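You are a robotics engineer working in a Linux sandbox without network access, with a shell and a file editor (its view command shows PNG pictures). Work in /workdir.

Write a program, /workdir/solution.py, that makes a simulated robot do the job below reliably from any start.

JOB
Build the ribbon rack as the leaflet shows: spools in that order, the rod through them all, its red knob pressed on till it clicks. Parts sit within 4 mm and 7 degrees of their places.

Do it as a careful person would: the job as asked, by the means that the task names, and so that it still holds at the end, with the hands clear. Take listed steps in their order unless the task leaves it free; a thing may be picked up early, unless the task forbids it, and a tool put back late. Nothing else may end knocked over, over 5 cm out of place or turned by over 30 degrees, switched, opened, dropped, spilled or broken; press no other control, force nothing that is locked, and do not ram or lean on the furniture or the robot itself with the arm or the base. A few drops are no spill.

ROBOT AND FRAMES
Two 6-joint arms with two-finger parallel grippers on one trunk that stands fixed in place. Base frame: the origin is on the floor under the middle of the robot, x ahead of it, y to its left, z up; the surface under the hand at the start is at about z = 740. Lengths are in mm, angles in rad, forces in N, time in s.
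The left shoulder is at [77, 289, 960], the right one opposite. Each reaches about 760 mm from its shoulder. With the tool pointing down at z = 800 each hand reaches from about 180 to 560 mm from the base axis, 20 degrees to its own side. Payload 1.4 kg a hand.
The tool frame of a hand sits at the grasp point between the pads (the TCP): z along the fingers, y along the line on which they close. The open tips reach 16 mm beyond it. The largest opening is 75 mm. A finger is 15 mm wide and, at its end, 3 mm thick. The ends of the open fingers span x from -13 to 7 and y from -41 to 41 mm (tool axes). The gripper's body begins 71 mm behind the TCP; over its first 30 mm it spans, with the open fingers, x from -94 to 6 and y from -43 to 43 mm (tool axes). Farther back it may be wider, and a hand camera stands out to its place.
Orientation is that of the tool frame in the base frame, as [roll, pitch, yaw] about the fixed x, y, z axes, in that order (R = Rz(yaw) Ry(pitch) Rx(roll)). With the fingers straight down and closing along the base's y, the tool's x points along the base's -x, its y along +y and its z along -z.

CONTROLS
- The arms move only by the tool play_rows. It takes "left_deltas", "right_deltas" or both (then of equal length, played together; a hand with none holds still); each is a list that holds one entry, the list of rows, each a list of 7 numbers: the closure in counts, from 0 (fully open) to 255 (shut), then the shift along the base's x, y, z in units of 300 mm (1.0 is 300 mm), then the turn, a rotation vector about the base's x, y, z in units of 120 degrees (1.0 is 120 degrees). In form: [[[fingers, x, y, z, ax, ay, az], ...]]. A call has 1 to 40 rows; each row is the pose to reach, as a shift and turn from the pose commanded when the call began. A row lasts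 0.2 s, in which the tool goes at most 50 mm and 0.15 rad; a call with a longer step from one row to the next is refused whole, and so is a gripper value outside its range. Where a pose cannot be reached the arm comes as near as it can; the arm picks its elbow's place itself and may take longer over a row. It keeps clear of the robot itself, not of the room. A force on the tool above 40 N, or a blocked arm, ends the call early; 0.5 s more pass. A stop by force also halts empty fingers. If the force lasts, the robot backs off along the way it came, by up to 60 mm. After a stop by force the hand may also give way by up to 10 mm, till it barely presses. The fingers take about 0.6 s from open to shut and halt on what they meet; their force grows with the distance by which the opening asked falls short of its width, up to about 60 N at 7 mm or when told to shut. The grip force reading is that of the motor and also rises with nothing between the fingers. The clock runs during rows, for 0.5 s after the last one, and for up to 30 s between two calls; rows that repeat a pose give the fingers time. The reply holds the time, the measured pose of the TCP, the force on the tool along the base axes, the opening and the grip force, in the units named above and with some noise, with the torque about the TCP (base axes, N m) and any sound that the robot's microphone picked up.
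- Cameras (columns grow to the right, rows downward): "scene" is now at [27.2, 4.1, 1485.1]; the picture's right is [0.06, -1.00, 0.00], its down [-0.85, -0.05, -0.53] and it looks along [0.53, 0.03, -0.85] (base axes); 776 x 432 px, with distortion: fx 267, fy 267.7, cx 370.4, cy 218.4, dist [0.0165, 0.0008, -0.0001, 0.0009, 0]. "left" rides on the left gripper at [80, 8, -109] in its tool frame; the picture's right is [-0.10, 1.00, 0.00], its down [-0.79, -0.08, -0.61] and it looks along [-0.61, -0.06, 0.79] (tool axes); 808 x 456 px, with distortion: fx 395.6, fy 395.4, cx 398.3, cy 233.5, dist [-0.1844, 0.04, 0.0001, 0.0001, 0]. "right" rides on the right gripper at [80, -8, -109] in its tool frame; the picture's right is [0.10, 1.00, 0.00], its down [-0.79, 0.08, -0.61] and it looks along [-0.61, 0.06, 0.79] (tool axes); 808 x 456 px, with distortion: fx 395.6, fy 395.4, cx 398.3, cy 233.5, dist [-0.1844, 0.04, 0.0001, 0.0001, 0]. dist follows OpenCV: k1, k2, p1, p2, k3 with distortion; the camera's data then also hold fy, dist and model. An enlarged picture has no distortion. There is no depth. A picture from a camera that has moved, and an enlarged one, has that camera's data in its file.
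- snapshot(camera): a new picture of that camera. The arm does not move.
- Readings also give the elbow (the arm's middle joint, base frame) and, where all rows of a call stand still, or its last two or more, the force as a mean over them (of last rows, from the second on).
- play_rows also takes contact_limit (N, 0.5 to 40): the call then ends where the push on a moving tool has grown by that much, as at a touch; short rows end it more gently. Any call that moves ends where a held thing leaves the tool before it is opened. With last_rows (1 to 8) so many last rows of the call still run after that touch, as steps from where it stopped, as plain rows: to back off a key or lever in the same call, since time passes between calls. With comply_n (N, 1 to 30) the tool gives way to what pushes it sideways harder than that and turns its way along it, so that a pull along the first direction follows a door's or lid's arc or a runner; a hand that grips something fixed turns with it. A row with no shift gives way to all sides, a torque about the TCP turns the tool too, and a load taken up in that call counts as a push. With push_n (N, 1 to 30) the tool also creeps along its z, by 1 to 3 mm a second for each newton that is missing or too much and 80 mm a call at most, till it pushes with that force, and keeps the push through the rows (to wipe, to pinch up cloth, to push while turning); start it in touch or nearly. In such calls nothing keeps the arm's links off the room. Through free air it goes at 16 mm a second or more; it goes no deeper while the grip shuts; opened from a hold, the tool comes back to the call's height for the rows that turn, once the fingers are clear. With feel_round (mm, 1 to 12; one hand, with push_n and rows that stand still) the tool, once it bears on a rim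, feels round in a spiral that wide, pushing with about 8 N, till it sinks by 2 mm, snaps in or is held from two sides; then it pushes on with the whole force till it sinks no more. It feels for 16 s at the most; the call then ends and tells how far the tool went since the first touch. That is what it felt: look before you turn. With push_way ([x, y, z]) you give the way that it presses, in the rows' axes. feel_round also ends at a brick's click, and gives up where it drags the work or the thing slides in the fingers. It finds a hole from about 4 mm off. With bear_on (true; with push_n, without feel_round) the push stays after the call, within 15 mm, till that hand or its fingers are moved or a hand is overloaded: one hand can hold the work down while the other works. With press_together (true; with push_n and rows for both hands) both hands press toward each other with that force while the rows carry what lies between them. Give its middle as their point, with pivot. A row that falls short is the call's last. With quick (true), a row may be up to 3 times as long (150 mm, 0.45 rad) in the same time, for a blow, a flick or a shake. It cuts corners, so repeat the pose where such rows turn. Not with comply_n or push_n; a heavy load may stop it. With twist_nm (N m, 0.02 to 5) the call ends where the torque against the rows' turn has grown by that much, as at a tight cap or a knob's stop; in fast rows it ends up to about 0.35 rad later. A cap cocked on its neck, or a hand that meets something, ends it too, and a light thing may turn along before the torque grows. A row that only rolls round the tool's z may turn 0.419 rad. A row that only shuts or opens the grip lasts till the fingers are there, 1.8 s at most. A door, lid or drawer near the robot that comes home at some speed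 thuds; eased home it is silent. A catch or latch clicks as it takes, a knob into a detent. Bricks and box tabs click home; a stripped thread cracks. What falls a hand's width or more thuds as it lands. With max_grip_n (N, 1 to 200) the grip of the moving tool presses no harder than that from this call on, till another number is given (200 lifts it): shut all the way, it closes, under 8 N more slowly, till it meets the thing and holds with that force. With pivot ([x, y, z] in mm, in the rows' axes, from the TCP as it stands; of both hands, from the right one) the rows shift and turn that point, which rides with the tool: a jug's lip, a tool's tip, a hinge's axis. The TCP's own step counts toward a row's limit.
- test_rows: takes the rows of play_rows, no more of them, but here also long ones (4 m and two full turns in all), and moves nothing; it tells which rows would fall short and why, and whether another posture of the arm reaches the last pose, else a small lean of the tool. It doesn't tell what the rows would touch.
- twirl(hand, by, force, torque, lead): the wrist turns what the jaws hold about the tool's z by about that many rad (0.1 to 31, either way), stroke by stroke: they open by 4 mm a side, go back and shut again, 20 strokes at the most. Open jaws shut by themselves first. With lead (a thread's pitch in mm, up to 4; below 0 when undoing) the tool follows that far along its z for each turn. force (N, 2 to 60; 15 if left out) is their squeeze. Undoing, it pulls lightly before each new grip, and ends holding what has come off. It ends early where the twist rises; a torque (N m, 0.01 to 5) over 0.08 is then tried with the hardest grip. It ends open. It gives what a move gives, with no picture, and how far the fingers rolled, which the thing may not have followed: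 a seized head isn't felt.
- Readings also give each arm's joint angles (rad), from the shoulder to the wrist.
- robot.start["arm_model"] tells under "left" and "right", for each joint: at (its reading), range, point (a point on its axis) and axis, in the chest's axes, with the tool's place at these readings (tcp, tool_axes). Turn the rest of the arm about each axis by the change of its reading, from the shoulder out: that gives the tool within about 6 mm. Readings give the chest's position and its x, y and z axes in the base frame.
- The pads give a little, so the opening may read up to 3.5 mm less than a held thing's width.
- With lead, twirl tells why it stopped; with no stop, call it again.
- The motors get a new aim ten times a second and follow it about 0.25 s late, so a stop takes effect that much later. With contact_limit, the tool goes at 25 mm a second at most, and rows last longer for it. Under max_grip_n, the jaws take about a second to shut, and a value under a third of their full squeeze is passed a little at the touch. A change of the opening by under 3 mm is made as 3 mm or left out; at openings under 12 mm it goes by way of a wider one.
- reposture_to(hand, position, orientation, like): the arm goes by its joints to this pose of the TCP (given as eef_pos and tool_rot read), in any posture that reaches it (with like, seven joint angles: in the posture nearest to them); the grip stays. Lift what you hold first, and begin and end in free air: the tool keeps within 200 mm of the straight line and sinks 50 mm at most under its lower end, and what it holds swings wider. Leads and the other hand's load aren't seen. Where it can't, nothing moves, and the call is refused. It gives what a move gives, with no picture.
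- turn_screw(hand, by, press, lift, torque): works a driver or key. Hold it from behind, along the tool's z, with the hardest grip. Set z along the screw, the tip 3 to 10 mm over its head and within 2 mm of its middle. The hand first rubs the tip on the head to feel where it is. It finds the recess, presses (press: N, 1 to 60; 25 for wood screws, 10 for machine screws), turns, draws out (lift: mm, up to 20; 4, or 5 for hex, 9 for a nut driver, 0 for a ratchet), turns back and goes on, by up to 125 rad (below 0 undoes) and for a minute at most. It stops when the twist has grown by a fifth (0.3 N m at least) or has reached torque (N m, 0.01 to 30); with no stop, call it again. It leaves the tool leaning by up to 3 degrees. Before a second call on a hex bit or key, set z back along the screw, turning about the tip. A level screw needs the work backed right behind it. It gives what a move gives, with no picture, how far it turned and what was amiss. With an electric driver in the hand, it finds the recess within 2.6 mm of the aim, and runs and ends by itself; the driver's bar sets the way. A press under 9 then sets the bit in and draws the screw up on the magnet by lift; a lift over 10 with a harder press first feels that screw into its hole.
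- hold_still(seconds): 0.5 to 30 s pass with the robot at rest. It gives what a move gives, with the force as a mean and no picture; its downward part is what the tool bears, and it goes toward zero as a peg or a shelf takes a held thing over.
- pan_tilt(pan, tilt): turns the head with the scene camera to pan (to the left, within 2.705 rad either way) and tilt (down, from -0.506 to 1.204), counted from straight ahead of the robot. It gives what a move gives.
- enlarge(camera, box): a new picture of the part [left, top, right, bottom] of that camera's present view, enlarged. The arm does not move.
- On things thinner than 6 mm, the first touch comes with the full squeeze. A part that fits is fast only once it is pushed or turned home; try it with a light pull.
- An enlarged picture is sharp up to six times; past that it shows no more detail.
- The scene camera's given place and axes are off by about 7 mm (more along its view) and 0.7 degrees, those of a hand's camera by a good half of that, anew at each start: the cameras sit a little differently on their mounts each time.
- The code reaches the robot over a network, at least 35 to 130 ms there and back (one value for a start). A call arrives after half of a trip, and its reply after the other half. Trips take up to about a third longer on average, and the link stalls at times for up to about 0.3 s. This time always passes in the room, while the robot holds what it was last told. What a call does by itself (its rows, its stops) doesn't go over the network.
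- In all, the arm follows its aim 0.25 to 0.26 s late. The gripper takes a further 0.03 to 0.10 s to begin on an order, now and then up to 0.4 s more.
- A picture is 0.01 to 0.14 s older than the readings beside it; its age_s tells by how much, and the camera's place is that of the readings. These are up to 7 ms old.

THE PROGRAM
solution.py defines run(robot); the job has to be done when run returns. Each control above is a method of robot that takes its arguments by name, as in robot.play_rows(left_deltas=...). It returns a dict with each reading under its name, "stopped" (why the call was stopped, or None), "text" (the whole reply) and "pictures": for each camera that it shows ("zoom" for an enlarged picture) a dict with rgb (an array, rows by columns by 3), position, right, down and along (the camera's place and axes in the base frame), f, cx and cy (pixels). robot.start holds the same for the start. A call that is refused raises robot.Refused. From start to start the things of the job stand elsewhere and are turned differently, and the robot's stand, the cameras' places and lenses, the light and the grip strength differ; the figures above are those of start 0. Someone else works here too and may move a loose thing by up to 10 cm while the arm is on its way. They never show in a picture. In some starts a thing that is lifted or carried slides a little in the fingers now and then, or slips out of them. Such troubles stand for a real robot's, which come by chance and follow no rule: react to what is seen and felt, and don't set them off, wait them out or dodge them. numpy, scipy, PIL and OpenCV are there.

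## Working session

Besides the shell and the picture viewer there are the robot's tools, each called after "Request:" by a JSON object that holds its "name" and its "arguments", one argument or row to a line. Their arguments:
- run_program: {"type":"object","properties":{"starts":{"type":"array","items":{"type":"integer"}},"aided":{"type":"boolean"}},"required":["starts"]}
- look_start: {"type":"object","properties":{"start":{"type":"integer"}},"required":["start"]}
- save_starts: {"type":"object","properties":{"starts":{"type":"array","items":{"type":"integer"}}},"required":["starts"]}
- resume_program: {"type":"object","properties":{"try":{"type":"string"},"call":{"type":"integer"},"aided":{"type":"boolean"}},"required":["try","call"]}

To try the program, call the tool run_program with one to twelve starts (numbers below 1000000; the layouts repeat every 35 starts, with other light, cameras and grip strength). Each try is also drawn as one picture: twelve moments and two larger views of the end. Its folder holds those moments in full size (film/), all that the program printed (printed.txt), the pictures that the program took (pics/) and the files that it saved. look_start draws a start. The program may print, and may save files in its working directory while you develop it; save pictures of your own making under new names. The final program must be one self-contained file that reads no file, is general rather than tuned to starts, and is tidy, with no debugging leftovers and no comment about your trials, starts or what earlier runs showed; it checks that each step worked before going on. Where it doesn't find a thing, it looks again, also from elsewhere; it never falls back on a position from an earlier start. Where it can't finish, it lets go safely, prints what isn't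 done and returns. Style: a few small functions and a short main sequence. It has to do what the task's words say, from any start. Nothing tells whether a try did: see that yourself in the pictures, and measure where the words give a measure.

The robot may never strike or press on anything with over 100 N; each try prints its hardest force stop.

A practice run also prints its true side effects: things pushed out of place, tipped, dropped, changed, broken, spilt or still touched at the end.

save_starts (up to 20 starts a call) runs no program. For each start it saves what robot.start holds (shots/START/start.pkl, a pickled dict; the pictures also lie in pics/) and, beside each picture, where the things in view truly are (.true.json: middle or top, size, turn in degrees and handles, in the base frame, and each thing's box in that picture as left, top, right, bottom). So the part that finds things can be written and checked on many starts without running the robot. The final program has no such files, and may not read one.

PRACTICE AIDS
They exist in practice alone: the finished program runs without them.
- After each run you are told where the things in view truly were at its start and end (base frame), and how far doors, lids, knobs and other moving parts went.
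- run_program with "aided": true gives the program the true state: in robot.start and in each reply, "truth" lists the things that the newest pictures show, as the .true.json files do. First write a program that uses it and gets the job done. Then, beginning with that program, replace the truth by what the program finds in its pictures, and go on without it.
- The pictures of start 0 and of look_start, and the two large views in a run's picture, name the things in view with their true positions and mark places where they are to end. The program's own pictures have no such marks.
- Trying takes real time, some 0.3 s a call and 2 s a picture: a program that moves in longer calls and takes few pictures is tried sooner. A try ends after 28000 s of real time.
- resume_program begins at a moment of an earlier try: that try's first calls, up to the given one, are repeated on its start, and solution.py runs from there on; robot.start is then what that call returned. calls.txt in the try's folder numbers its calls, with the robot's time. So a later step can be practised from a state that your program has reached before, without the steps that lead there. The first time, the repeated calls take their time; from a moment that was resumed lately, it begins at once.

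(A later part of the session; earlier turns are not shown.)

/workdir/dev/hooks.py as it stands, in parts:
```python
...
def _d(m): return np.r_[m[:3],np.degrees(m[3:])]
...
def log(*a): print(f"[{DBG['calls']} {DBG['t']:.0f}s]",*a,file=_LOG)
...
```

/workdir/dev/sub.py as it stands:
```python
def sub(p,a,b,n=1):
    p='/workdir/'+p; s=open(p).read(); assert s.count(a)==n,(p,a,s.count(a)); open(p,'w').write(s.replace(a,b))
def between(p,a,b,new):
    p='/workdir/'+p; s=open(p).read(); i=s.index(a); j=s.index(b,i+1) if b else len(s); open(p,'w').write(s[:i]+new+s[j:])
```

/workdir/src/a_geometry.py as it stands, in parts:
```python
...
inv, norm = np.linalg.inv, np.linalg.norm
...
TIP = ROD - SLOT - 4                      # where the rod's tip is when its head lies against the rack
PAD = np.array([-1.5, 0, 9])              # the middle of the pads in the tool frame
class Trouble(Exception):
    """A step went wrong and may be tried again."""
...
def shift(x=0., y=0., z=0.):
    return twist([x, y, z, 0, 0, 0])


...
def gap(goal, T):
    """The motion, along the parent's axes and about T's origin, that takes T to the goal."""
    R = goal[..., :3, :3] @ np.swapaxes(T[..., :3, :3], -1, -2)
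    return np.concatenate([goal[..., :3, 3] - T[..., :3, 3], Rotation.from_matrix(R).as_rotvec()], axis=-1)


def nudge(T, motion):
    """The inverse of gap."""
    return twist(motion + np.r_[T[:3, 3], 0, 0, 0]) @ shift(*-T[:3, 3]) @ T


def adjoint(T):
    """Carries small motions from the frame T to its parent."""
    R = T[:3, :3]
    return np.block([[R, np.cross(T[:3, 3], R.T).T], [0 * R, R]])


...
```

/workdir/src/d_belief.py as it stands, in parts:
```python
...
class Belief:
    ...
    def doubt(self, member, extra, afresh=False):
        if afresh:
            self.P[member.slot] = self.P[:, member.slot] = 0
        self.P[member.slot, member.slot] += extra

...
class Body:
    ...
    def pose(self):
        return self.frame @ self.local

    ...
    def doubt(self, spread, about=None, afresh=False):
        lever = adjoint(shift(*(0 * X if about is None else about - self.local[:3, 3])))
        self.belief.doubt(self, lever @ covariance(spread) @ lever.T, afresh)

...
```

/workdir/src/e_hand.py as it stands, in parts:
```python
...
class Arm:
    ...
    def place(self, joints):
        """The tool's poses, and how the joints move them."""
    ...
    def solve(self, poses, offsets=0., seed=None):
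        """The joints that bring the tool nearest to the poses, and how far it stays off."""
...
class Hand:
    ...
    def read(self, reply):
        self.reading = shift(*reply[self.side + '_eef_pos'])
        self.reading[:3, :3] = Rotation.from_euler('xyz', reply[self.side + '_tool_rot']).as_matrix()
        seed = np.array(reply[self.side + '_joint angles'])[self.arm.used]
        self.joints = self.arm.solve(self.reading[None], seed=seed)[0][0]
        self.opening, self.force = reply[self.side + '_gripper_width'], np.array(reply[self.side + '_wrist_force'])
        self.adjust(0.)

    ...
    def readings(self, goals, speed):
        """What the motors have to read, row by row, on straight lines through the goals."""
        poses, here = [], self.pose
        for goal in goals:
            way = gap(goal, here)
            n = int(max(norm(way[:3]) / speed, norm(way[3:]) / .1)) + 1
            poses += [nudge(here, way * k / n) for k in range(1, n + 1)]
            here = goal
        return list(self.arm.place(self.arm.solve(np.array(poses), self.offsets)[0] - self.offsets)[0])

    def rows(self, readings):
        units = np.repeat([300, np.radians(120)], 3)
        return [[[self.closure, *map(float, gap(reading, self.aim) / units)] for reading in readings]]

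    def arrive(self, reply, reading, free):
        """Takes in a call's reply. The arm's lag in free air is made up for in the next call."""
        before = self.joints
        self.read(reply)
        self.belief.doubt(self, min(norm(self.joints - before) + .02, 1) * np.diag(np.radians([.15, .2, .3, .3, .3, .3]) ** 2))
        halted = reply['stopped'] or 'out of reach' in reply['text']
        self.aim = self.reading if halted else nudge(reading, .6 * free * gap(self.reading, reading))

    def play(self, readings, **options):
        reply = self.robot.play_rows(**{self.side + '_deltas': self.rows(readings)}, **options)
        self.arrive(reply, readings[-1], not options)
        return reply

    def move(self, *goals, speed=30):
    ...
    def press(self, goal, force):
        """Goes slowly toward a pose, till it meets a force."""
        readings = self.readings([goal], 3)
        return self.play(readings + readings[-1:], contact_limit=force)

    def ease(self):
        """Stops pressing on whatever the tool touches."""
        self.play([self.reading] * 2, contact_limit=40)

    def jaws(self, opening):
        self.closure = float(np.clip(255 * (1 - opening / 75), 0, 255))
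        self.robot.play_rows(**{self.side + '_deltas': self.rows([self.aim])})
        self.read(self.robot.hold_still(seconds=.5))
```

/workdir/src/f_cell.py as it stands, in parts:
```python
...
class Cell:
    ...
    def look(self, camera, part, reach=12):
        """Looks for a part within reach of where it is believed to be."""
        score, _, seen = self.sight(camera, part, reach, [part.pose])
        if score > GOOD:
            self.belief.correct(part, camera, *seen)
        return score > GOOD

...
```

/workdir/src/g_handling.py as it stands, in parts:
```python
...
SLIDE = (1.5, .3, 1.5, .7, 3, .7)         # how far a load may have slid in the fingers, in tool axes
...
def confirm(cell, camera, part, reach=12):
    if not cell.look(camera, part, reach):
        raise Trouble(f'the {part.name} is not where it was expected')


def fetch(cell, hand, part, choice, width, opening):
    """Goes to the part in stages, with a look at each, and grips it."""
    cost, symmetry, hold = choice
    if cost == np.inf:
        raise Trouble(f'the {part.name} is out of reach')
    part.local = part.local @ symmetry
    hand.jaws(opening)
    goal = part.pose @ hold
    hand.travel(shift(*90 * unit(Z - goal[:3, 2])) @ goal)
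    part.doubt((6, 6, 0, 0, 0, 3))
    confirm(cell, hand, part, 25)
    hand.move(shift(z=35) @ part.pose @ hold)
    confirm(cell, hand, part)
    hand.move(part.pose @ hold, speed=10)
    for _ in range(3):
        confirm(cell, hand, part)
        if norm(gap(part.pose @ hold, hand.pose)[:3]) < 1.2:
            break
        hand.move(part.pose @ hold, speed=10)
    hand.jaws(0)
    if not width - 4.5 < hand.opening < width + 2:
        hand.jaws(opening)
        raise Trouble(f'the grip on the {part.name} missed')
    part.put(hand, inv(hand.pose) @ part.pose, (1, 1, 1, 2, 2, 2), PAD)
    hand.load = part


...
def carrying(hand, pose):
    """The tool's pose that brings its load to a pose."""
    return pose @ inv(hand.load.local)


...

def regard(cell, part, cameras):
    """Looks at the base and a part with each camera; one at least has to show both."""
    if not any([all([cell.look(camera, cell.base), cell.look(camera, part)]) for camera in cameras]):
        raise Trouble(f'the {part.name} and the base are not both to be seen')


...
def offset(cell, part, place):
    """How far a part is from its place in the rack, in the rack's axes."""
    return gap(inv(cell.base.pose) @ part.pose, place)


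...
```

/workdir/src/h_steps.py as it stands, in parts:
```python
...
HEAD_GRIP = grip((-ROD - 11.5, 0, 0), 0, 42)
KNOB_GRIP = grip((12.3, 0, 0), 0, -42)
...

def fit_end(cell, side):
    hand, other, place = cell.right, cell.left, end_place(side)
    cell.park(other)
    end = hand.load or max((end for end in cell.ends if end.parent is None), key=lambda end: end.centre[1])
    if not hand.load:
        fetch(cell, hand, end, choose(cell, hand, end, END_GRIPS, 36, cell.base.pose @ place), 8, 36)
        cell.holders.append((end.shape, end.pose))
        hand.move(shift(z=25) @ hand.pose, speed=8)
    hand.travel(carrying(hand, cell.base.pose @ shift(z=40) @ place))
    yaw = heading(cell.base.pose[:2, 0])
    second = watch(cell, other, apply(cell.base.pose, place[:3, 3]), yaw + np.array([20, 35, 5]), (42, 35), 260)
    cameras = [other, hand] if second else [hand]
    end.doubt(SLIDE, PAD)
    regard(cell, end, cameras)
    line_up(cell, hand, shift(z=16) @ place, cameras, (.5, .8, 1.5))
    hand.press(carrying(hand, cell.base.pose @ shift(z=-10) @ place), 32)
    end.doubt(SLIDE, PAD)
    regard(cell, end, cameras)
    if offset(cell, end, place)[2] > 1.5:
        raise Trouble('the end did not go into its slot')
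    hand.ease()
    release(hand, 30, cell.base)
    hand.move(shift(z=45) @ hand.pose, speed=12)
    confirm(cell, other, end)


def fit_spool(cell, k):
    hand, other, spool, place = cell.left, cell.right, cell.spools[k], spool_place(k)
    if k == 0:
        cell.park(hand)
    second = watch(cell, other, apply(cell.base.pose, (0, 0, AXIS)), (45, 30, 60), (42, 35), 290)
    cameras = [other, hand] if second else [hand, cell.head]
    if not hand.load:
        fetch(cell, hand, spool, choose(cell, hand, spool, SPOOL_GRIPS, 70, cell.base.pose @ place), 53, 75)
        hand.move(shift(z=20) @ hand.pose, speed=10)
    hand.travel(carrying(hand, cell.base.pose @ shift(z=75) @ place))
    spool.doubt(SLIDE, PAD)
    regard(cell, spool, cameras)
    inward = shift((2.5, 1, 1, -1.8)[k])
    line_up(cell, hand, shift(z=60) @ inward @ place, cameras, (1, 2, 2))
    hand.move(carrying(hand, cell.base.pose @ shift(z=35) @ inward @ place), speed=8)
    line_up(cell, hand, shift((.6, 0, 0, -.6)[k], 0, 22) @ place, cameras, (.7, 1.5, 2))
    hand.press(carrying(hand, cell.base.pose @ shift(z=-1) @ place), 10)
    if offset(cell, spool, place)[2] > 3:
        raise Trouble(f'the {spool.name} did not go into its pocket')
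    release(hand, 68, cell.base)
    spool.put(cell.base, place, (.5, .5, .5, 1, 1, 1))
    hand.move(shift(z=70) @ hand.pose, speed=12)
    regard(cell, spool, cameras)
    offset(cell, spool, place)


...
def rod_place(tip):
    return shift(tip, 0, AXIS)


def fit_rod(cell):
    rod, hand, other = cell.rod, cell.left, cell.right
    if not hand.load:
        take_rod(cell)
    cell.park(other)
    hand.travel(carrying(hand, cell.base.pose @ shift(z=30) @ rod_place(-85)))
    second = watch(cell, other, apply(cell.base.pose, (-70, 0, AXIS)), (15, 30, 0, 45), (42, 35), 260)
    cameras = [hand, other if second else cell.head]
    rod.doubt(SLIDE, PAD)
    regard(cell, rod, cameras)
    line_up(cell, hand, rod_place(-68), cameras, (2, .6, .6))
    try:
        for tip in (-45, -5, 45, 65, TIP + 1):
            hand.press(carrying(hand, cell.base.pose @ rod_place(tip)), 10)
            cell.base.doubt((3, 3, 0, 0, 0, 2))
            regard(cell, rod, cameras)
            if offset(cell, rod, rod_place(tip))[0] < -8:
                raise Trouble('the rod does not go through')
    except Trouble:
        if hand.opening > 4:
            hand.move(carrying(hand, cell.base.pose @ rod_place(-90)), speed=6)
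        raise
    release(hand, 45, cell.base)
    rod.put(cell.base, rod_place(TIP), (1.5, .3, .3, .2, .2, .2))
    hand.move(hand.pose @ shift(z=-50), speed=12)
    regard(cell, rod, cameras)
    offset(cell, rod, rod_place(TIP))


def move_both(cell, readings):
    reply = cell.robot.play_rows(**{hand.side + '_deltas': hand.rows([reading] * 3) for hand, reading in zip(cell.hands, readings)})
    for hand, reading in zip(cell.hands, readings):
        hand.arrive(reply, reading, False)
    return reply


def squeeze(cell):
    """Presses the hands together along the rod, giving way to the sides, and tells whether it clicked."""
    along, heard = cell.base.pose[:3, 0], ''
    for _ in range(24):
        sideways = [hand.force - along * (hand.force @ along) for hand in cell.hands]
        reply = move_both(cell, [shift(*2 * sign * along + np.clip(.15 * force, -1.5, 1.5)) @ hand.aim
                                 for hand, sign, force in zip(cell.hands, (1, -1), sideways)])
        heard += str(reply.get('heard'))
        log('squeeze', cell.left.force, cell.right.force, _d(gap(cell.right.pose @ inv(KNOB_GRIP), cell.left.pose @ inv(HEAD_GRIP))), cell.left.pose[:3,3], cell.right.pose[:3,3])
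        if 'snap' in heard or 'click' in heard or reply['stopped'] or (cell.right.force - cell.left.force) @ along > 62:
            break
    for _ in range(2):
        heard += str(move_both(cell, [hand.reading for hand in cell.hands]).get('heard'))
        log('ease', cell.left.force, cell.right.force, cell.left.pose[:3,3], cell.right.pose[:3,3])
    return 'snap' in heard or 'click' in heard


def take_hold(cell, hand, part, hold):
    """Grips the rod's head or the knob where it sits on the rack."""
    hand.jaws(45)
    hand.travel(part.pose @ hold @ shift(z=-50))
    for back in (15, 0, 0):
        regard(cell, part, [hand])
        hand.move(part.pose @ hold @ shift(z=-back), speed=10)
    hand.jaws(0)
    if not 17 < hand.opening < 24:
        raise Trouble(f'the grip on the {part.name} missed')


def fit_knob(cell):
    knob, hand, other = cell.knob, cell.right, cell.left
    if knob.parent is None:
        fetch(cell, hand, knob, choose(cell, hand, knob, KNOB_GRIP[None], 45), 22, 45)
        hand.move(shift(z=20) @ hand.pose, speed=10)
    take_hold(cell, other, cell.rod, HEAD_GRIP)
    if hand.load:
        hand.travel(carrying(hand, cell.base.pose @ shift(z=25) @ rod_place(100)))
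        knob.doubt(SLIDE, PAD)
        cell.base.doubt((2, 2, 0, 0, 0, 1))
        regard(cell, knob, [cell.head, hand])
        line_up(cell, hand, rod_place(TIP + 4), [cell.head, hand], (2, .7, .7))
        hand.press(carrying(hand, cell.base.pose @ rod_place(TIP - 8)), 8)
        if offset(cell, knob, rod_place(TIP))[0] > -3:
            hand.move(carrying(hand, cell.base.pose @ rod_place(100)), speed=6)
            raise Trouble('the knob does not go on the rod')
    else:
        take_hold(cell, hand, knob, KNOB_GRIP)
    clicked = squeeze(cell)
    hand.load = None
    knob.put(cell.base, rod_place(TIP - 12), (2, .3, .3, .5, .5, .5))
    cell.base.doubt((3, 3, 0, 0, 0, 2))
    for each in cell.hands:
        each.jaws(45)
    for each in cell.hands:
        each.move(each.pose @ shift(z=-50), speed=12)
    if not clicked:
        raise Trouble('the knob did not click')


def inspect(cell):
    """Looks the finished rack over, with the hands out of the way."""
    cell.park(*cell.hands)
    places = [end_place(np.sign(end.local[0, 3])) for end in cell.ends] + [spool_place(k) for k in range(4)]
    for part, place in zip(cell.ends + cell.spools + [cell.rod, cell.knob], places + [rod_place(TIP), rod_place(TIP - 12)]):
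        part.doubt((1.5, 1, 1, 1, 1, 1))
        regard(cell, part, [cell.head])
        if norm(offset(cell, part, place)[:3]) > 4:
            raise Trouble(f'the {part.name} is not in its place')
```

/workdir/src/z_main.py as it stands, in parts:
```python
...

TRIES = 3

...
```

Request:
{"name": "resume_program", "arguments": {
  "try": "025_start5",
  "call": 170
}}

```text
start 5: the program ran to its end; ended at 226 s after 12 calls; force stops 0; side effects: rr end b is still touched; picture: runs/026_start5/film.png
truly, at the start (base frame, mm): ribbon rack base middle [558.0, 28.0, 759.0], turned 60.0 degrees; red ribbon spool middle [586.0, 231.0, 773.0], turned 4.0 degrees; yellow ribbon spool middle [450.0, 321.0, 773.0], turned 4.0 degrees; teal ribbon spool middle [579.0, 331.0, 773.0], turned 4.0 degrees; purple ribbon spool middle [457.0, 222.0, 773.0], turned 4.0 degrees; white rack end middle [587.0, -192.0, 781.0], turned -98.0 degrees; white rack end middle [579.0, -252.0, 781.0], turned -98.0 degrees; wooden ribbon rod middle [441.0, -228.0, 760.0], turned -94.0 degrees; red end knob middle [522.0, -305.0, 754.0], turned -98.0 degrees; ribbon spool tray middle [518.0, 276.0, 749.0], turned -86.0 degrees; ribbon rod tray middle [510.0, -238.0, 748.0], turned -98.0 degrees
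truly, at the end (base frame, mm): ribbon rack base middle [486.0, 27.0, 759.0], turned -80.0 degrees; red ribbon spool middle [586.0, 231.0, 773.0], turned 4.0 degrees; yellow ribbon spool middle [450.0, 321.0, 773.0], turned 4.0 degrees; teal ribbon spool middle [579.0, 331.0, 773.0], turned 4.0 degrees; purple ribbon spool middle [457.0, 222.0, 773.0], turned 4.0 degrees; white rack end middle [496.0, -31.0, 781.0], turned -80.0 degrees; white rack end middle [476.0, 85.0, 781.0], turned -80.0 degrees; wooden ribbon rod middle [441.0, -228.0, 760.0], turned -90.0 degrees; red end knob middle [522.0, -305.0, 754.0], turned -98.0 degrees; ribbon spool tray middle [518.0, 276.0, 749.0], turned -86.0 degrees; iron type holder middle [740.0, 240.0, 750.0], turned -90.0 degrees; ribbon rod tray middle [510.0, -238.0, 748.0], turned -98.0 degrees
[470.2, 81.0, 817.4] [-3.8, -2.4, 17.5] [-3.13, 0.454, -2.885]
[469.7, 80.9, 816.7] [-4.3, -2.3, 20.6] [-3.128, 0.456, -2.883] None None
[470.0, 81.3, 808.5] [-1.6, -0.1, 13.2] [-3.128, 0.456, -2.887] None None
[470.1, 81.2, 808.1] [-2.5, -0.7, 15.4] [-3.128, 0.456, -2.887] None None
[470.2, 81.2, 807.5] [-2.4, -0.3, 17.5] [-3.128, 0.456, -2.887] None None
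[470.2, 81.1, 807.1] [-2.3, -0.5, 19.3] [-3.128, 0.456, -2.887] None None
[470.0, 81.1, 806.8] [-3.5, -1.7, 20.4] [-3.128, 0.456, -2.887] None None
[470.0, 81.1, 806.3] [-5.1, -1.8, 23.2] [-3.128, 0.456, -2.887] None None
[470.1, 81.1, 805.7] [-5.0, -2.0, 24.6] [-3.128, 0.457, -2.887] None None
[470.3, 81.1, 805.2] [-7.0, -3.6, 27.4] [-3.128, 0.457, -2.887] None None
[470.0, 80.6, 804.4] [-7.2, -2.3, 29.0] [-3.128, 0.457, -2.885] None None
[469.9, 80.7, 802.8] [-7.7, -4.7, 28.3] [-3.124, 0.455, -2.885] None None
[469.5, 80.1, 800.6] [-6.8, -4.1, 28.9] [-3.12, 0.453, -2.883] None None
```

```bash
cd /workdir && cp -r src src_025 && cat dev/sub.py && python3 - <<'E'
exec(open('dev/sub.py').read())
sub('src/a_geometry.py','''def adjoint(T):''','''def path(start, goal, step):
    """Poses on the straight way to a goal, at most a step (mm) and a tenth of a radian apart."""
    way = gap(goal, start)
    n = int(max(norm(way[:3]) / step, norm(way[3:]) / .1)) + 1
    return [nudge(start, way * k / n) for k in range(1, n + 1)]


def adjoint(T):''')
p='src/e_hand.py'
sub(p,'''        poses, here = [], self.pose
        for goal in goals:
            way = gap(goal, here)
            n = int(max(norm(way[:3]) / speed, norm(way[3:]) / .1)) + 1
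            poses += [nudge(here, way * k / n) for k in range(1, n + 1)]
            here = goal
        return list(self.arm.place(self.arm.solve(np.array(poses), self.offsets)[0] - self.offsets)[0])
''','''        poses = np.concatenate([path(start, goal, speed) for start, goal in zip([self.pose, *goals], goals)])
        return list(self.arm.place(self.arm.solve(poses, self.offsets)[0] - self.offsets)[0])
''')
sub(p,"min(norm(self.joints - before) + .02, 1)","min(norm(self.joints - before) + .12, 1)")
sub(p,'''        reply = self.robot.play_rows(**{self.side + '_deltas': self.rows(readings)}, **options)
''','''        rows = self.rows([*path(self.aim, readings[0], 45), *readings[1:]])
        reply = self.robot.play_rows(**{self.side + '_deltas': rows}, **options)
''')
sub(p,'''    def ease(self):''','''    def leaning(self, way, step, bearing):
        """The next aim of a firm push: a step on, giving way to the sides and keeping the tool's bearing."""
        sideways = np.clip(.2 * (self.force - way * (self.force @ way)), -1.5, 1.5)
        return nudge(self.aim, np.r_[step * way + sideways, .8 * gap(bearing, self.reading)[3:]])

    def ease(self):''')
p='src/g_handling.py'
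sub(p,'''    for _ in range(3):
        confirm(cell, hand, part)
        if norm(gap(part.pose @ hold, hand.pose)[:3]) < 1.2:
            break
        hand.move(part.pose @ hold, speed=10)
''','''    confirm(cell, hand, part)
    for _ in range(3):
        if norm(gap(part.pose @ hold, hand.pose)[:3]) > 1.2:
            hand.move(part.pose @ hold, speed=10)
            cell.look(hand, part)
''')
p='src/h_steps.py'
sub(p,'''    hand.press(carrying(hand, cell.base.pose @ shift(z=-10) @ place), 32)
    end.doubt(SLIDE, PAD)
''','''    press_home(cell, hand, place)
    end.doubt((1.5, .3, 3, .7, 3, .7), PAD)
''')
sub(p,'''def fit_end(cell, side):''','''def press_home(cell, hand, place):
    """Presses the load down, harder and harder, till the hand has got past its place."""
    bearing = hand.reading
    hand.press(carrying(hand, cell.base.pose @ shift(z=-4) @ place), 32)
    for _ in range(16):
        if hand.force[2] > 32 or offset(cell, hand.load, place)[2] < -2.5:
            return
        hand.play([hand.leaning(-Z, 2.5, bearing)] * 3, contact_limit=40)


def fit_end(cell, side):''')
sub(p,"shift((.6, 0, 0, -.6)[k], 0, 22) @ place","shift(z=21) @ place")
sub(p,'''            cell.base.doubt((3, 3, 0, 0, 0, 2))
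            regard(cell, rod, cameras)
            if offset''','''            cell.base.doubt((3, 3, 0, 0, 0, 2))
            rod.doubt((1, .3, 1, 1, 1, 1), PAD)
            regard(cell, rod, cameras, needed=False)
            if offset''')
between(p,'def move_both(','def take_hold(','''def move_both(cell, readings):
    paths = [path(hand.aim, reading, 10) for hand, reading in zip(cell.hands, readings)]
    count = max(map(len, paths)) + 2
    reply = cell.robot.play_rows(**{hand.side + '_deltas': hand.rows((poses + poses[-1:] * count)[:count])
                                    for hand, poses in zip(cell.hands, paths)})
    for hand, reading in zip(cell.hands, readings):
        hand.arrive(reply, reading, False)
    return reply


def squeeze(cell):
    """Presses the knob on while the left hand keeps the rod's head against the rack; tells whether it clicked."""
    left, right, along = cell.left, cell.right, cell.base.pose[:3, 0]
    starts, replies = [hand.reading for hand in cell.hands], []

    def clicked():
        return any(sound in str(reply.get('heard')) for reply in replies for sound in ('snap', 'click'))
    while len(replies) < 35 and not clicked() and max(norm(left.force), norm(right.force)) < 34:
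        behind = gap(starts[0], left.reading)[:3] @ along - .25 * left.force @ along
        replies.append(move_both(cell, [left.leaning(along, np.clip(2 + .7 * behind, 0, 4), starts[0]),
                                        right.leaning(-along, 2, starts[1])]))
        log('squeeze', cell.left.force, cell.right.force, _d(gap(cell.right.pose @ inv(KNOB_GRIP), cell.left.pose @ inv(HEAD_GRIP))), cell.left.pose[:3,3], cell.right.pose[:3,3])
        if replies[-1]['stopped']:
            break
    for _ in range(2):
        replies.append(move_both(cell, [hand.reading for hand in cell.hands]))
        log('ease', cell.left.force, cell.right.force, cell.left.pose[:3,3], cell.right.pose[:3,3])
    return clicked()


''')
between(p,'''        if offset(cell, knob, rod_place(TIP))[0] > -3:''','def inspect(','''    else:
        take_hold(cell, hand, knob, KNOB_GRIP)
    clicked = squeeze(cell)
    if not clicked and hand.load and offset(cell, knob, rod_place(TIP))[0] > -4:
        hand.move(carrying(hand, cell.base.pose @ rod_place(100)), speed=6)
        raise Trouble('the knob does not go on the rod')
    hand.load = None
    knob.put(cell.base, rod_place(TIP - 12), (2, .3, .3, .5, .5, .5))
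    cell.base.doubt((3, 3, 0, 0, 0, 2))
    hand.jaws(45)
    hand.move(hand.pose @ shift(z=-50), speed=12)
    other.press(shift(*6 * cell.base.pose[:3, 0]) @ other.pose, 8)
    other.jaws(45)
    other.move(other.pose @ shift(z=-50), speed=12)
    if not clicked:
        raise Trouble('the knob did not click')


''')
sub(p,'''    for part, place in zip(cell.ends + cell.spools + [cell.rod, cell.knob], places + [rod_place(TIP), rod_place(TIP - 12)]):''','''    for part, place in zip(cell.ends + cell.spools + [cell.knob], places + [rod_place(TIP - 12)]):''')
sub('src/g_handling.py','''def regard(cell, part, cameras):
    """Looks at the base and a part with each camera; one at least has to show both."""
    if not any([all([cell.look(camera, cell.base), cell.look(camera, part)]) for camera in cameras]):
''','''def regard(cell, part, cameras, needed=True):
    """Looks at the base and a part with each camera; one at least has to show the base and, if needed, the part."""
    if not any([all([cell.look(camera, cell.base), cell.look(camera, part) or not needed]) for camera in cameras]):
''')
sub('src/z_main.py','TRIES = 3','TRIES = 4')
E
sed -n '/^def fit_knob/,/^def inspect/p' src/h_steps.py; ./build.sh
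```

```text
def sub(p,a,b,n=1):
    p='/workdir/'+p; s=open(p).read(); assert s.count(a)==n,(p,a,s.count(a)); open(p,'w').write(s.replace(a,b))
def between(p,a,b,new):
    p='/workdir/'+p; s=open(p).read(); i=s.index(a); j=s.index(b,i+1) if b else len(s); open(p,'w').write(s[:i]+new+s[j:])
def fit_knob(cell):
    knob, hand, other = cell.knob, cell.right, cell.left
    if knob.parent is None:
        fetch(cell, hand, knob, choose(cell, hand, knob, KNOB_GRIP[None], 45), 22, 45)
        hand.move(shift(z=20) @ hand.pose, speed=10)
    take_hold(cell, other, cell.rod, HEAD_GRIP)
    if hand.load:
        hand.travel(carrying(hand, cell.base.pose @ shift(z=25) @ rod_place(100)))
        knob.doubt(SLIDE, PAD)
        cell.base.doubt((2, 2, 0, 0, 0, 1))
        regard(cell, knob, [cell.head, hand])
        line_up(cell, hand, rod_place(TIP + 4), [cell.head, hand], (2, .7, .7))
        hand.press(carrying(hand, cell.base.pose @ rod_place(TIP - 8)), 8)
    else:
        take_hold(cell, hand, knob, KNOB_GRIP)
    clicked = squeeze(cell)
    if not clicked and hand.load and offset(cell, knob, rod_place(TIP))[0] > -4:
        hand.move(carrying(hand, cell.base.pose @ rod_place(100)), speed=6)
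        raise Trouble('the knob does not go on the rod')
    hand.load = None
    knob.put(cell.base, rod_place(TIP - 12), (2, .3, .3, .5, .5, .5))
    cell.base.doubt((3, 3, 0, 0, 0, 2))
    hand.jaws(45)
    hand.move(hand.pose @ shift(z=-50), speed=12)
    other.press(shift(*6 * cell.base.pose[:3, 0]) @ other.pose, 8)
    other.jaws(45)
    other.move(other.pose @ shift(z=-50), speed=12)
    if not clicked:
        raise Trouble('the knob did not click')


def inspect(cell):
1389 solution.py
```

Request:
{"name": "run_program", "arguments": {
  "starts": [3,9,13,14],
  "aided": true
}}

```text
start 3: the program ran to its end; ended at 572 s after 504 calls; force stops 0; side effects: none; picture: runs/027_start3/film.png
truly, at the start (base frame, mm): ribbon rack base middle [401.0, 58.0, 759.0], turned 110.0 degrees; red ribbon spool middle [410.0, 273.0, 773.0], turned -2.0 degrees; yellow ribbon spool middle [284.0, 378.0, 773.0], turned -2.0 degrees; teal ribbon spool middle [414.0, 373.0, 773.0], turned -2.0 degrees; purple ribbon spool middle [280.0, 278.0, 773.0], turned -2.0 degrees; white rack end middle [428.0, -212.0, 781.0], turned -86.0 degrees; white rack end middle [433.0, -271.0, 781.0], turned -86.0 degrees; wooden ribbon rod middle [293.0, -277.0, 760.0], turned -82.0 degrees; red end knob middle [388.0, -335.0, 754.0], turned -86.0 degrees; ribbon spool tray middle [347.0, 326.0, 749.0], turned -92.0 degrees; ribbon rod tray middle [363.0, -272.0, 748.0], turned -86.0 degrees; iron type holder middle [590.0, 290.0, 750.0], turned -90.0 degrees
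truly, at the end (base frame, mm): ribbon rack base middle [422.0, -21.0, 759.0], turned -83.0 degrees; red ribbon spool middle [417.0, 21.0, 788.0], turned 7.0 degrees; yellow ribbon spool middle [420.0, -7.0, 788.0], turned -173.0 degrees; teal ribbon spool middle [423.0, -35.0, 788.0], turned 7.0 degrees; purple ribbon spool middle [427.0, -63.0, 787.0], turned 7.0 degrees; white rack end middle [429.0, -80.0, 781.0], turned -83.0 degrees; white rack end middle [415.0, 38.0, 781.0], turned -83.0 degrees; wooden ribbon rod middle [422.0, -19.0, 787.0], turned -173.0 degrees; red end knob middle [431.0, -95.0, 787.0], turned -173.0 degrees; ribbon spool tray middle [347.0, 326.0, 749.0], turned -92.0 degrees; ribbon rod tray middle [363.0, -272.0, 748.0], turned -86.0 degrees; iron type holder middle [590.0, 290.0, 750.0], turned -90.0 degrees
[503] VERDICT good [0.5 0.6 0.9 0.5 1.4 1.  0.5 0.5]

start 9: the program ran to its end; ended at 610 s after 538 calls; force stops 0; side effects: none; picture: runs/027_start9/film.png
truly, at the start (base frame, mm): ribbon rack base middle [437.0, 90.0, 759.0], turned -8.0 degrees; red ribbon spool middle [485.0, 273.0, 773.0], turned -4.0 degrees; yellow ribbon spool middle [362.0, 382.0, 773.0], turned -4.0 degrees; teal ribbon spool middle [492.0, 372.0, 773.0], turned -4.0 degrees; purple ribbon spool middle [355.0, 282.0, 773.0], turned -4.0 degrees; white rack end middle [505.0, -115.0, 781.0], turned -83.0 degrees; white rack end middle [512.0, -175.0, 781.0], turned -83.0 degrees; wooden ribbon rod middle [373.0, -187.0, 760.0], turned -80.0 degrees; red end knob middle [470.0, -240.0, 754.0], turned -83.0 degrees; ribbon spool tray middle [423.0, 327.0, 749.0], turned -94.0 degrees; ribbon rod tray middle [442.0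, -178.0, 748.0], turned -83.0 degrees; iron type holder middle [640.0, 290.0, 750.0], turned -90.0 degrees
truly, at the end (base frame, mm): ribbon rack base middle [410.0, 72.0, 759.0], turned -70.0 degrees; red ribbon spool middle [395.0, 112.0, 787.0], turned 21.0 degrees; yellow ribbon spool middle [405.0, 86.0, 788.0], turned 20.0 degrees; teal ribbon spool middle [415.0, 60.0, 787.0], turned 20.0 degrees; purple ribbon spool middle [424.0, 33.0, 788.0], turned -160.0 degrees; white rack end middle [431.0, 17.0, 781.0], turned -69.0 degrees; white rack end middle [389.0, 127.0, 781.0], turned -69.0 degrees; wooden ribbon rod middle [409.0, 73.0, 787.0], turned -159.0 degrees; red end knob middle [436.0, 3.0, 787.0], turned -159.0 degrees; ribbon spool tray middle [424.0, 327.0, 749.0], turned -94.0 degrees; ribbon rod tray middle [442.0, -178.0, 748.0], turned -83.0 degrees
[71] Trouble: the end is not where it was expected.
[537] VERDICT good [0.7 0.9 1.4 1.1 1.2 1.5 0.9 0.9]

start 13: the program ran to its end; ended at 600 s after 548 calls; force stops 0; side effects: none; picture: runs/027_start13/film.png
truly, at the start (base frame, mm): ribbon rack base middle [399.0, 5.0, 759.0], turned 35.0 degrees; red ribbon spool middle [434.0, 304.0, 773.0], turned 1.0 degrees; yellow ribbon spool middle [303.0, 402.0, 773.0], turned 1.0 degrees; teal ribbon spool middle [433.0, 404.0, 773.0], turned 1.0 degrees; purple ribbon spool middle [304.0, 302.0, 773.0], turned 1.0 degrees; white rack end middle [465.0, -187.0, 781.0], turned -93.0 degrees; white rack end middle [462.0, -247.0, 781.0], turned -93.0 degrees; wooden ribbon rod middle [322.0, -235.0, 760.0], turned -89.0 degrees; red end knob middle [409.0, -304.0, 754.0], turned -93.0 degrees; ribbon spool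 tray middle [369.0, 353.0, 749.0], turned -89.0 degrees; ribbon rod tray middle [392.0, -238.0, 748.0], turned -93.0 degrees; iron type holder middle [590.0, 290.0, 750.0], turned -90.0 degrees; roller handle middle [590.0, -211.0, 765.0], turned -90.0 degrees
truly, at the end (base frame, mm): ribbon rack base middle [421.0, 18.0, 759.0], turned -81.0 degrees; red ribbon spool middle [415.0, 59.0, 788.0], turned 14.0 degrees; yellow ribbon spool middle [419.0, 32.0, 787.0], turned 9.0 degrees; teal ribbon spool middle [424.0, 4.0, 787.0], turned 9.0 degrees; purple ribbon spool middle [428.0, -23.0, 788.0], turned -171.0 degrees; white rack end middle [431.0, -41.0, 781.0], turned -81.0 degrees; white rack end middle [412.0, 76.0, 781.0], turned -81.0 degrees; wooden ribbon rod middle [421.0, 19.0, 787.0], turned -171.0 degrees; red end knob middle [434.0, -56.0, 787.0], turned -171.0 degrees; ribbon spool tray middle [369.0, 353.0, 749.0], turned -89.0 degrees; ribbon rod tray middle [392.0, -238.0, 748.0], turned -93.0 degrees; iron type holder middle [590.0, 290.0, 750.0], turned -90.0 degrees
[547] VERDICT good [1.2 0.5 0.9 1.1 1.  1.7 1.1 0.4]

start 14: the program ran to its end; ended at 618 s after 556 calls; force stops 0; side effects: none; picture: runs/027_start14/film.png
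truly, at the start (base frame, mm): ribbon rack base middle [423.0, 160.0, 759.0], turned 144.0 degrees; red ribbon spool middle [476.0, 350.0, 773.0], turned 4.0 degrees; yellow ribbon spool middle [340.0, 442.0, 773.0], turned 4.0 degrees; teal ribbon spool middle [469.0, 450.0, 773.0], turned 4.0 degrees; purple ribbon spool middle [346.0, 342.0, 773.0], turned 4.0 degrees; white rack end middle [516.0, -78.0, 781.0], turned -97.0 degrees; white rack end middle [508.0, -137.0, 781.0], turned -97.0 degrees; wooden ribbon rod middle [370.0, -115.0, 760.0], turned -94.0 degrees; red end knob middle [451.0, -191.0, 754.0], turned -97.0 degrees; ribbon spool tray middle [408.0, 396.0, 749.0], turned -86.0 degrees; ribbon rod tray middle [439.0, -124.0, 748.0], turned -97.0 degrees
truly, at the end (base frame, mm): ribbon rack base middle [429.0, 139.0, 759.0], turned -70.0 degrees; red ribbon spool middle [415.0, 178.0, 788.0], turned 20.0 degrees; yellow ribbon spool middle [425.0, 152.0, 788.0], turned 20.0 degrees; teal ribbon spool middle [434.0, 126.0, 787.0], turned -160.0 degrees; purple ribbon spool middle [444.0, 100.0, 787.0], turned 20.0 degrees; white rack end middle [450.0, 83.0, 781.0], turned -70.0 degrees; white rack end middle [409.0, 195.0, 781.0], turned -70.0 degrees; wooden ribbon rod middle [429.0, 141.0, 787.0], turned -160.0 degrees; red end knob middle [455.0, 69.0, 787.0], turned -160.0 degrees; ribbon spool tray middle [408.0, 396.0, 749.0], turned -86.0 degrees
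[555] VERDICT good [1.1 1.  0.6 1.1 1.5 1.1 1.  0.6]
```

```bash
cd /workdir; for s in 3 9 13 14; do echo == $s; grep -E "squeeze|ease |SOUND|STOP" runs/027_start$s/log.txt | sed -n '/squeeze/,$p' | cut -c1-200 | awk 'NR%3==1 || /SOUND|ease|STOP/'; done;  grep -h "call {'contact_limit': 32}" -A14 runs/027_start*/log.txt | grep -E "call|offset|STOP" | cut -c1-110;  grep -B8 -A12 "PRINT Trouble" runs/027_start9/log.txt | cut -c1-140
```

```text
== 3
[469 534s] squeeze [-0.6  5.2  4.9] [ 1.3 -7.4  2.2] [-0.6  4.4  0.1 -0.9 -0.6 -0.4] [403.7  83.2 792.1] [435.3 -86.1 793.3]
[472 538s] squeeze [0.3 6.6 6.3] [ 1.4 -6.6  1.8] [-2.8 13.6  2.1 -1.4 -0.4 -0.5] [404.2  80.9 792.1] [434.1 -79.2 794.1]
[475 541s] squeeze [-0.5  9.4  7.8] [  1.4 -12.2   3.8] [-3.4 15.1  2.2 -1.5 -0.2 -0.5] [404.4  81.3 792.1] [434.  -77.  794.2]
[478 545s]    SOUND heard snap
[479 546s] ease [-0.6  2.1  4.7] [-1.5 -4.4  3.5] [404.5  82.9 792. ] [434.2 -77.3 794.3]
[480 548s] ease [1.  2.7 5.8] [-0.9 -1.8  0.8] [404.4  82.8 792.1] [434.5 -77.8 794.6]
[484 553s]    STOP play_rows stopped in row 4 (left hand): the force on the tool changed by as much as was asked; the commanded pose now lies on the row's line, as far along as the tool got
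== 9
[501 567s] squeeze [-2.1  0.5  1.4] [2.3 0.1 0.2] [-3.  10.2 -0.6 -2.  -0.7  0.3] [373.7 146.6 793.7] [429.7  -9.6 795.2]
[504 571s] squeeze [-1.8  5.9  7.3] [-0.3 -4.8  3.5] [-4.  14.1  0.3 -2.5 -0.9 -0.4] [372.5 145.8 793. ] [429.1  -5.9 794.6]
[507 574s] squeeze [-3.8  8.   5.2] [ 3.9 -8.7  3. ] [-5.  15.6  0.3 -2.9 -0.1 -0.3] [372.1 146.1 793.4] [427.9  -4.  794.9]
[510 578s] squeeze [-5.5 12.2  8.2] [  1.1 -12.6   4.1] [-5.1 17.1  1.8 -3.5 -1.3 -0.7] [372.  145.4 793.3] [427.6  -3.  795. ]
[512 580s]    SOUND heard snap
[512 580s] squeeze [-6.7 13.8  9.6] [  6.1 -16.    5.7] [-5.8 19.4  2.  -3.5 -1.4 -0.2] [372.  144.5 793.3] [427.   -1.5 794.8]
[513 582s] ease [0.1 2.9 2.6] [-1.2 -4.3  2.9] [371.9 146.3 793.6] [428.6  -4.3 795. ]
[514 583s] ease [ 0.   1.5 -0.1] [-2.4 -3.6  3.6] [371.9 146.5 793.8] [428.8  -4.9 794.5]
== 13
[511 559s] squeeze [-1.9  1.6  1.1] [-0.1 -1.3  0.3] [-3.4 10.7 -0.2 -0.5 -0.4 -0.2] [406.3 105.8 793.2] [437.  -57.  794.4]
[514 563s] squeeze [-2.4  4.3  1.6] [ 2.4 -3.4  0.6] [-3.7 14.6  0.9 -0.6 -0.9 -0.5] [405.3 104.8 792.7] [435.8 -54.  794.2]
[517 566s] squeeze [0.  6.8 5.5] [ -0.9 -10.6   5. ] [-4.6 15.9  0.9 -1.  -0.4 -0.8] [405.  105.6 791.9] [435.7 -51.6 794. ]
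[520 570s] squeeze [-3.1 11.   6.6] [  0.3 -15.    3.9] [-5.3 17.6  2.3 -1.6 -0.7 -1. ] [405.1 105.3 792. ] [435.  -50.1 794.4]
[522 572s]    SOUND heard snap
[522 572s] squeeze [-4.3 13.2  6.7] [  2.8 -16.3   5.4] [-6.1 19.5  3.  -1.4 -1.1 -0.9] [405.4 105.2 792. ] [434.2 -48.5 794.6]
[523 574s] ease [-3.3  3.9  2.2] [ 1.6 -4.4  1.4] [404.6 106.7 792.3] [435.6 -50.9 794.8]
[524 575s] ease [ 0.5 -0.1  0.6] [-1.2 -2.2  1.1] [404.8 107.  792.5] [435.9 -51.4 794.9]
== 14
[516 573s] squeeze [-2.   0.6 -0.1] [ 2.5 -0.2  0. ] [-2.4  6.7 -0.   0.  -0.  -0.2] [392.3 221.7 793.4] [452.3  62.9 794.7]
[519 577s] squeeze [-0.8  1.7  2. ] [-0.5 -2.8  1.6] [-4.8 11.9  0.2 -0.1  0.2 -0.3] [392.7 220.8 793.1] [450.6  67.4 794.9]
[522 580s] squeeze [-0.1  4.9  4. ] [ 1.9 -6.9  2.9] [-5.6 14.1  0.4 -0.9 -0.1 -0.5] [392.5 220.6 793.2] [450.   69.6 794.5]
[525 584s] squeeze [-1.5  6.8  4.4] [  0.4 -10.7   3.1] [-6.5 15.8  1.4 -0.9 -0.2 -0.7] [392.3 220.9 793.4] [449.2  71.7 794.6]
[528 587s] squeeze [-5.6 12.1  8.8] [  6.  -12.8   5.4] [-7.1 17.7  2.3 -0.8 -0.6 -0.9] [392.3 220.4 793.1] [448.2  73.  794.7]
[530 589s]    SOUND heard snap
[530 589s] squeeze [-2.8 11.8  8.1] [  1.5 -15.8   5.1] [-8.4 19.   2.9 -1.5 -0.2 -0.5] [392.3 220.  793.3] [447.5  74.2 795.2]
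[531 591s] ease [-0.9  2.4  4.4] [ 0.6 -5.5  1.4] [392.1 222.  793. ] [449.4  71.5 795.1]
[532 592s] ease [-1.1  0.3  1.1] [ 5.  -0.4  0.7] [392.3 222.8 793.4] [450.   70.8 795.5]
[97 122s]    call {'contact_limit': 32} F [[-2.5, -1.4, 18.4]]
[97 122s]   = offset ('end', array([ 0.5, -0.5,  7.2,  0.1,  0. ,  0.1]))
[98 123s]    call {'contact_limit': 40} F [[-0.6, -0.3, 7.2]]
[98 123s]   = offset ('end', array([ 0.5, -0.8, -0.9, -0. , -0.1, -0.1]))
[99 124s]    call {'contact_limit': 40} F [[1.1, 0.9, 11.6]]
[99 124s]   = offset ('end', array([ 1. , -0.6, -1.3,  0.1, -0.1, -0.1]))
[100 125s]    call {'contact_limit': 40} F [[-1.1, -0.4, 15.4]]
[100 125s]   = offset ('end', array([ 0.6, -0.7, -2.1, -0. , -0.1, -0.1]))
[101 126s]    call {'contact_limit': 40} F [[-3.4, -1.7, 18.7]]
[101 126s]   = offset ('end', array([ 1.3, -0.4, -2.7, -0. ,  0. , -0.1]))
[105 126s]   = offset ('end', array([ 0.1,  0.3, -0.7, -0. ,  0.2,  0.1]))
[151 180s]    call {'contact_limit': 32} F [[1.7, 2.7, 6.7]]
[151 180s]   = offset ('end', array([-0. ,  1.3,  0.5,  0.3,  0. , -0.1]))
[152 181s]    call {'contact_limit': 40} F [[-2.7, -2.7, 7.2]]
[152 181s]   = offset ('end', array([-0.2,  1.7, -0.1,  0.1, -0.1, -0.1]))
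[153 182s]    call {'contact_limit': 40} F [[0.3, 0.8, 10.7]]
[153 182s]   = offset ('end', array([ 0. ,  1.5, -0.7,  0.2, -0. , -0. ]))
[154 183s]    call {'contact_limit': 40} F [[-0.7, -0.4, 15.9]]
[154 183s]   = offset ('end', array([-0. ,  1.2, -1.4,  0.2, -0.1,  0. ]))
[155 184s]    call {'contact_limit': 40} F [[-3.3, -1.7, 16.7]]
[155 184s]   = offset ('end', array([ 0.2,  1.4, -1.8,  0.1, -0.1, -0. ]))
[156 185s]    call {'contact_limit': 40} F [[-2.5, -0.7, 20.5]]
[156 185s]   = offset ('end', array([ 0.3,  1.1, -2.3,  0.2,  0.1,  0. ]))
[157 186s]    call {'contact_limit': 40} F [[-2.7, -0.7, 23.2]]
[157 186s]   = offset ('end', array([ 0.7,  0.9, -2.8,  0.2,  0.1,  0. ]))
[139 166s]    call {'contact_limit': 32} F [[-2.5, -2.1, 13.9]]
[139 166s]   = offset ('end', array([-0.2,  0.8,  7.9,  0.3, -0.1,  0.1]))
[140 168s]    call {'contact_limit': 40} F [[-6.1, -5.9, 15.0]]
[140 168s]   = offset ('end', array([ 0.7,  0.3,  6.8,  0.5, -0.1,  0.3]))
[141 169s]    call {'contact_limit': 40} F [[-6.0, -6.0, 16.1]]
[141 169s]   = offset ('end', array([ 1.2,  0.5,  6.4,  0.3, -0.2,  0.2]))
[142 170s]    call {'contact_limit': 40} F [[-6.4, -5.1, 18.1]]
[142 170s]   = offset ('end', array([ 2. ,  0.1,  5.7,  0.6, -0. ,  0.3]))
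[143 171s]    call {'contact_limit': 40} F [[-4.4, -4.6, 22.6]]
[143 171s]   = offset ('end', array([ 2.1, -0.2,  4.9,  0.7,  0.1,  0. ]))
[144 172s]    call {'contact_limit': 40} F [[-3.2, -2.6, 12.2]]
[144 172s]   = offset ('end', array([ 2.1, -0.4, -3.5,  0.4,  0.4, -0.6]))
[207 232s]    call {'contact_limit': 32} F [[-6.2, -7.8, 10.0]]
[207 232s]   = offset ('end', array([ 1.7,  0.3,  6. ,  0.6, -0.7,  0.1]))
[208 233s]    call {'contact_limit': 40} F [[-6.3, -4.8, 12.1]]
[208 233s]   = offset ('end', array([ 1.9,  0.1,  5.5,  0.6, -0.5,  0.3]))
[209 235s]    call {'contact_limit': 40} F [[-3.3, -1.7, 14.3]]
[209 235s]   = offset ('end', array([ 2.5, -0.4,  5. ,  0.5,  0.1,  0.2]))
[210 236s]    call {'contact_limit': 40} F [[-6.3, -5.8, 15.0]]
[210 236s]   = offset ('end', array([ 2.3, -0.3,  4.5,  0.3, -0.2,  0.2]))
[211 237s]    call {'contact_limit': 40} F [[-6.6, -5.8, 16.1]]
[211 237s]   = offset ('end', array([ 2.2, -0.4,  4.1, -0.1, -0. , -0.1]))
[212 238s]    call {'contact_limit': 40} F [[-3.4, -3.5, 20.3]]
[212 238s]   = offset ('end', array([ 2.9, -1.3,  3.1,  0.3,  0.1, -0.1]))
[213 239s]    call {'contact_limit': 40} F [[-5.5, -5.2, 20.3]]
[213 239s]   = offset ('end', array([ 3.1, -1.1,  2.7,  0. , -0. , -0.2]))
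[214 240s]    call {'contact_limit': 40} F [[-6.9, -6.6, 21.5]]
[108 136s]    call {'contact_limit': 32} F [[-0.2, -0.5, 3.9]]
[108 136s]   = offset ('end', array([ 0.6,  0.1, -0.8, -0. ,  0. , -0.3]))
[109 137s]    call {'contact_limit': 40} F [[0.9, 0.0, 9.5]]
[109 137s]   = offset ('end', array([ 0.2, -0.3, -1.3, -0. ,  0. , -0.2]))
[110 138s]    call {'contact_limit': 40} F [[-2.3, -1.5, 12.1]]
[110 138s]   = offset ('end', array([ 0.3, -0.3, -1.8, -0.1, -0.1, -0.3]))
[111 139s]    call {'contact_limit': 40} F [[-3.6, -2.5, 16.5]]
[111 139s]   = offset ('end', array([ 0.7, -0.6, -2.5,  0.3,  0.1, -0. ]))
[115 139s]   = offset ('end', array([ 0.2,  0.3, -0.7,  0.2,  0.6,  0.1]))
[116 142s]    call {'contact_limit': 40} F [[0.2, 0.1, 4.0]]
[161 193s]    call {'contact_limit': 32} F [[-0.5, 0.1, 0.1]]
[161 193s]   = offset ('end', array([ 0.6, -0.5, -0.8, -0.2, -0.1,  0.2]))
[162 194s]    call {'contact_limit': 40} F [[1.6, 1.3, 8.0]]
[162 194s]   = offset ('end', array([ 0.9, -0.9, -1.4,  0.3,  0.1,  0.2]))
[163 195s]    call {'contact_limit': 40} F [[-1.1, -1.9, 9.1]]
[163 195s]   = offset ('end', array([ 0.5, -0.9, -1.8,  0.1, -0. ,  0.2]))
[164 197s]    call {'contact_limit': 40} F [[0.7, 1.9, 14.6]]
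[164 197s]   = offset ('end', array([ 0.8, -1.4, -2.4,  0.1, -0. ,  0.1]))
[165 198s]    call {'contact_limit': 40} F [[0.9, -1.0, 17.1]]
[165 198s]   = offset ('end', array([ 0.4, -1.7, -2.9,  0.1, -0.1,  0.2]))
[169 198s]   = offset ('end', array([-0.1,  0.2, -0.2,  0.2,  0.5,  0.4]))
[111 143s]    call {'contact_limit': 32} F [[-0.4, -0.2, 6.4]]
[111 143s]   = offset ('end', array([ 0.4, -0.5, -0.9,  0.3,  0. , -0.1]))
[112 144s]    call {'contact_limit': 40} F [[-3.6, -1.5, 8.0]]
[112 144s]   = offset ('end', array([ 0.3, -0.6, -1.4,  0. , -0. , -0.1]))
[113 145s]    call {'contact_limit': 40} F [[-3.4, -2.8, 11.9]]
[113 145s]   = offset ('end', array([-0.4, -0.7, -2.2, -0.3, -0.2, -0.1]))
[114 146s]    call {'contact_limit': 40} F [[-0.4, 0.3, 14.8]]
[114 146s]   = offset ('end', array([-0.2, -0.8, -2.7, -0.3, -0.2, -0.1]))
[118 146s]   = offset ('end', array([ 0.1,  0.5, -0.1, -0.2,  0.4,  0.1]))
[119 150s]    call {'contact_limit': 40} F [[-3.0, -4.0, 2.1]]
[172 208s]    call {'contact_limit': 32} F [[0.0, -0.1, 3.5]]
[172 208s]   = offset ('end', array([ 1.3,  0.2, -0.9, -0. , -0.2, -0.1]))
[173 209s]    call {'contact_limit': 40} F [[-0.3, 0.2, 5.8]]
[173 209s]   = offset ('end', array([ 0.5, -0.3, -1.6,  0.1, -0.2,  0. ]))
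[174 210s]    call {'contact_limit': 40} F [[-3.3, -4.8, 9.5]]
[174 210s]   = offset ('end', array([ 0.6,  0.2, -2.2, -0.3, -0.3, -0. ]))
[175 212s]    call {'contact_limit': 40} F [[-2.8, -0.2, 13.3]]
[175 212s]   = offset ('end', array([ 1.1,  0.2, -2.9, -0. , -0.4, -0.1]))
[179 212s]   = offset ('end', array([-0.3,  0.7, -0.2, -0.1,  0. ,  0.3]))
[180 215s]    call {'contact_limit': 40} F [[-2.3, -3.7, 2.2]]
[61 80s]  look 23 left base ok 0.74 0.29 [ 0.3 -0.8  0.5  0.1 -0.1 -0. ]
[63 85s]  look 24 head base ok 0.80 0.47 [-0.5  0.3  0.5 -0.1 -0.1  0. ]
[63 85s] >> fit_end 1
[63 85s]   = choose ('right', 0.7, 'z', array([  3.,   0., -10.]), 'yaw', 7)
[63 85s] >> fetch right end  8 36
[67 92s]  look 25 right end ok 0.65 0.64 [-10.8  -3.9  10.5   0.4  -0.5   1. ]
[69 94s]  look 26 right end ok 0.50 0.50 [-0.2  0.3 -3.6 -0.2  0.9  0.2]
[71 96s]  look 27 right end FAIL 0.47 0.47 [-1.2  0.8 -2.8 -0.1  0.7  0.3]
[71 96s] PRINT Trouble: the end is not where it was expected.
[71 96s] >> recover
[72 98s]    call {'contact_limit': 40} F [[-1.2, -1.7, -1.6]]
[73 98s]    call {'contact_limit': 40} F [[-1.7, 0.0, 0.1]]
[76 103s]  look 28 head base ok 0.80 0.80 [ 5.7 -0.   0.3 -0.  -0.  -1.1]
[77 103s]      tint red 0.55
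[77 103s]  look 29 head red spool ok 0.76 0.75 [ -5.9 -12.   -3.6   0.4  -0.    4. ]
[78 103s]      tint yellow 0.45
[78 103s]  look 30 head yellow spool ok 0.83 0.82 [ -3.9 -16.5  -4.9   0.6  -0.1   4.1]
[79 103s]      tint teal 0.49
[79 103s]  look 31 head teal spool ok 0.79 0.78 [ -5.4 -15.2  -5.6   0.4  -0.    3.9]
[80 103s]      tint purple 0.47
[80 103s]  look 32 head purple spool ok 0.77 0.77 [ -4.2 -12.4  -4.1   0.4  -0.    3.9]
```

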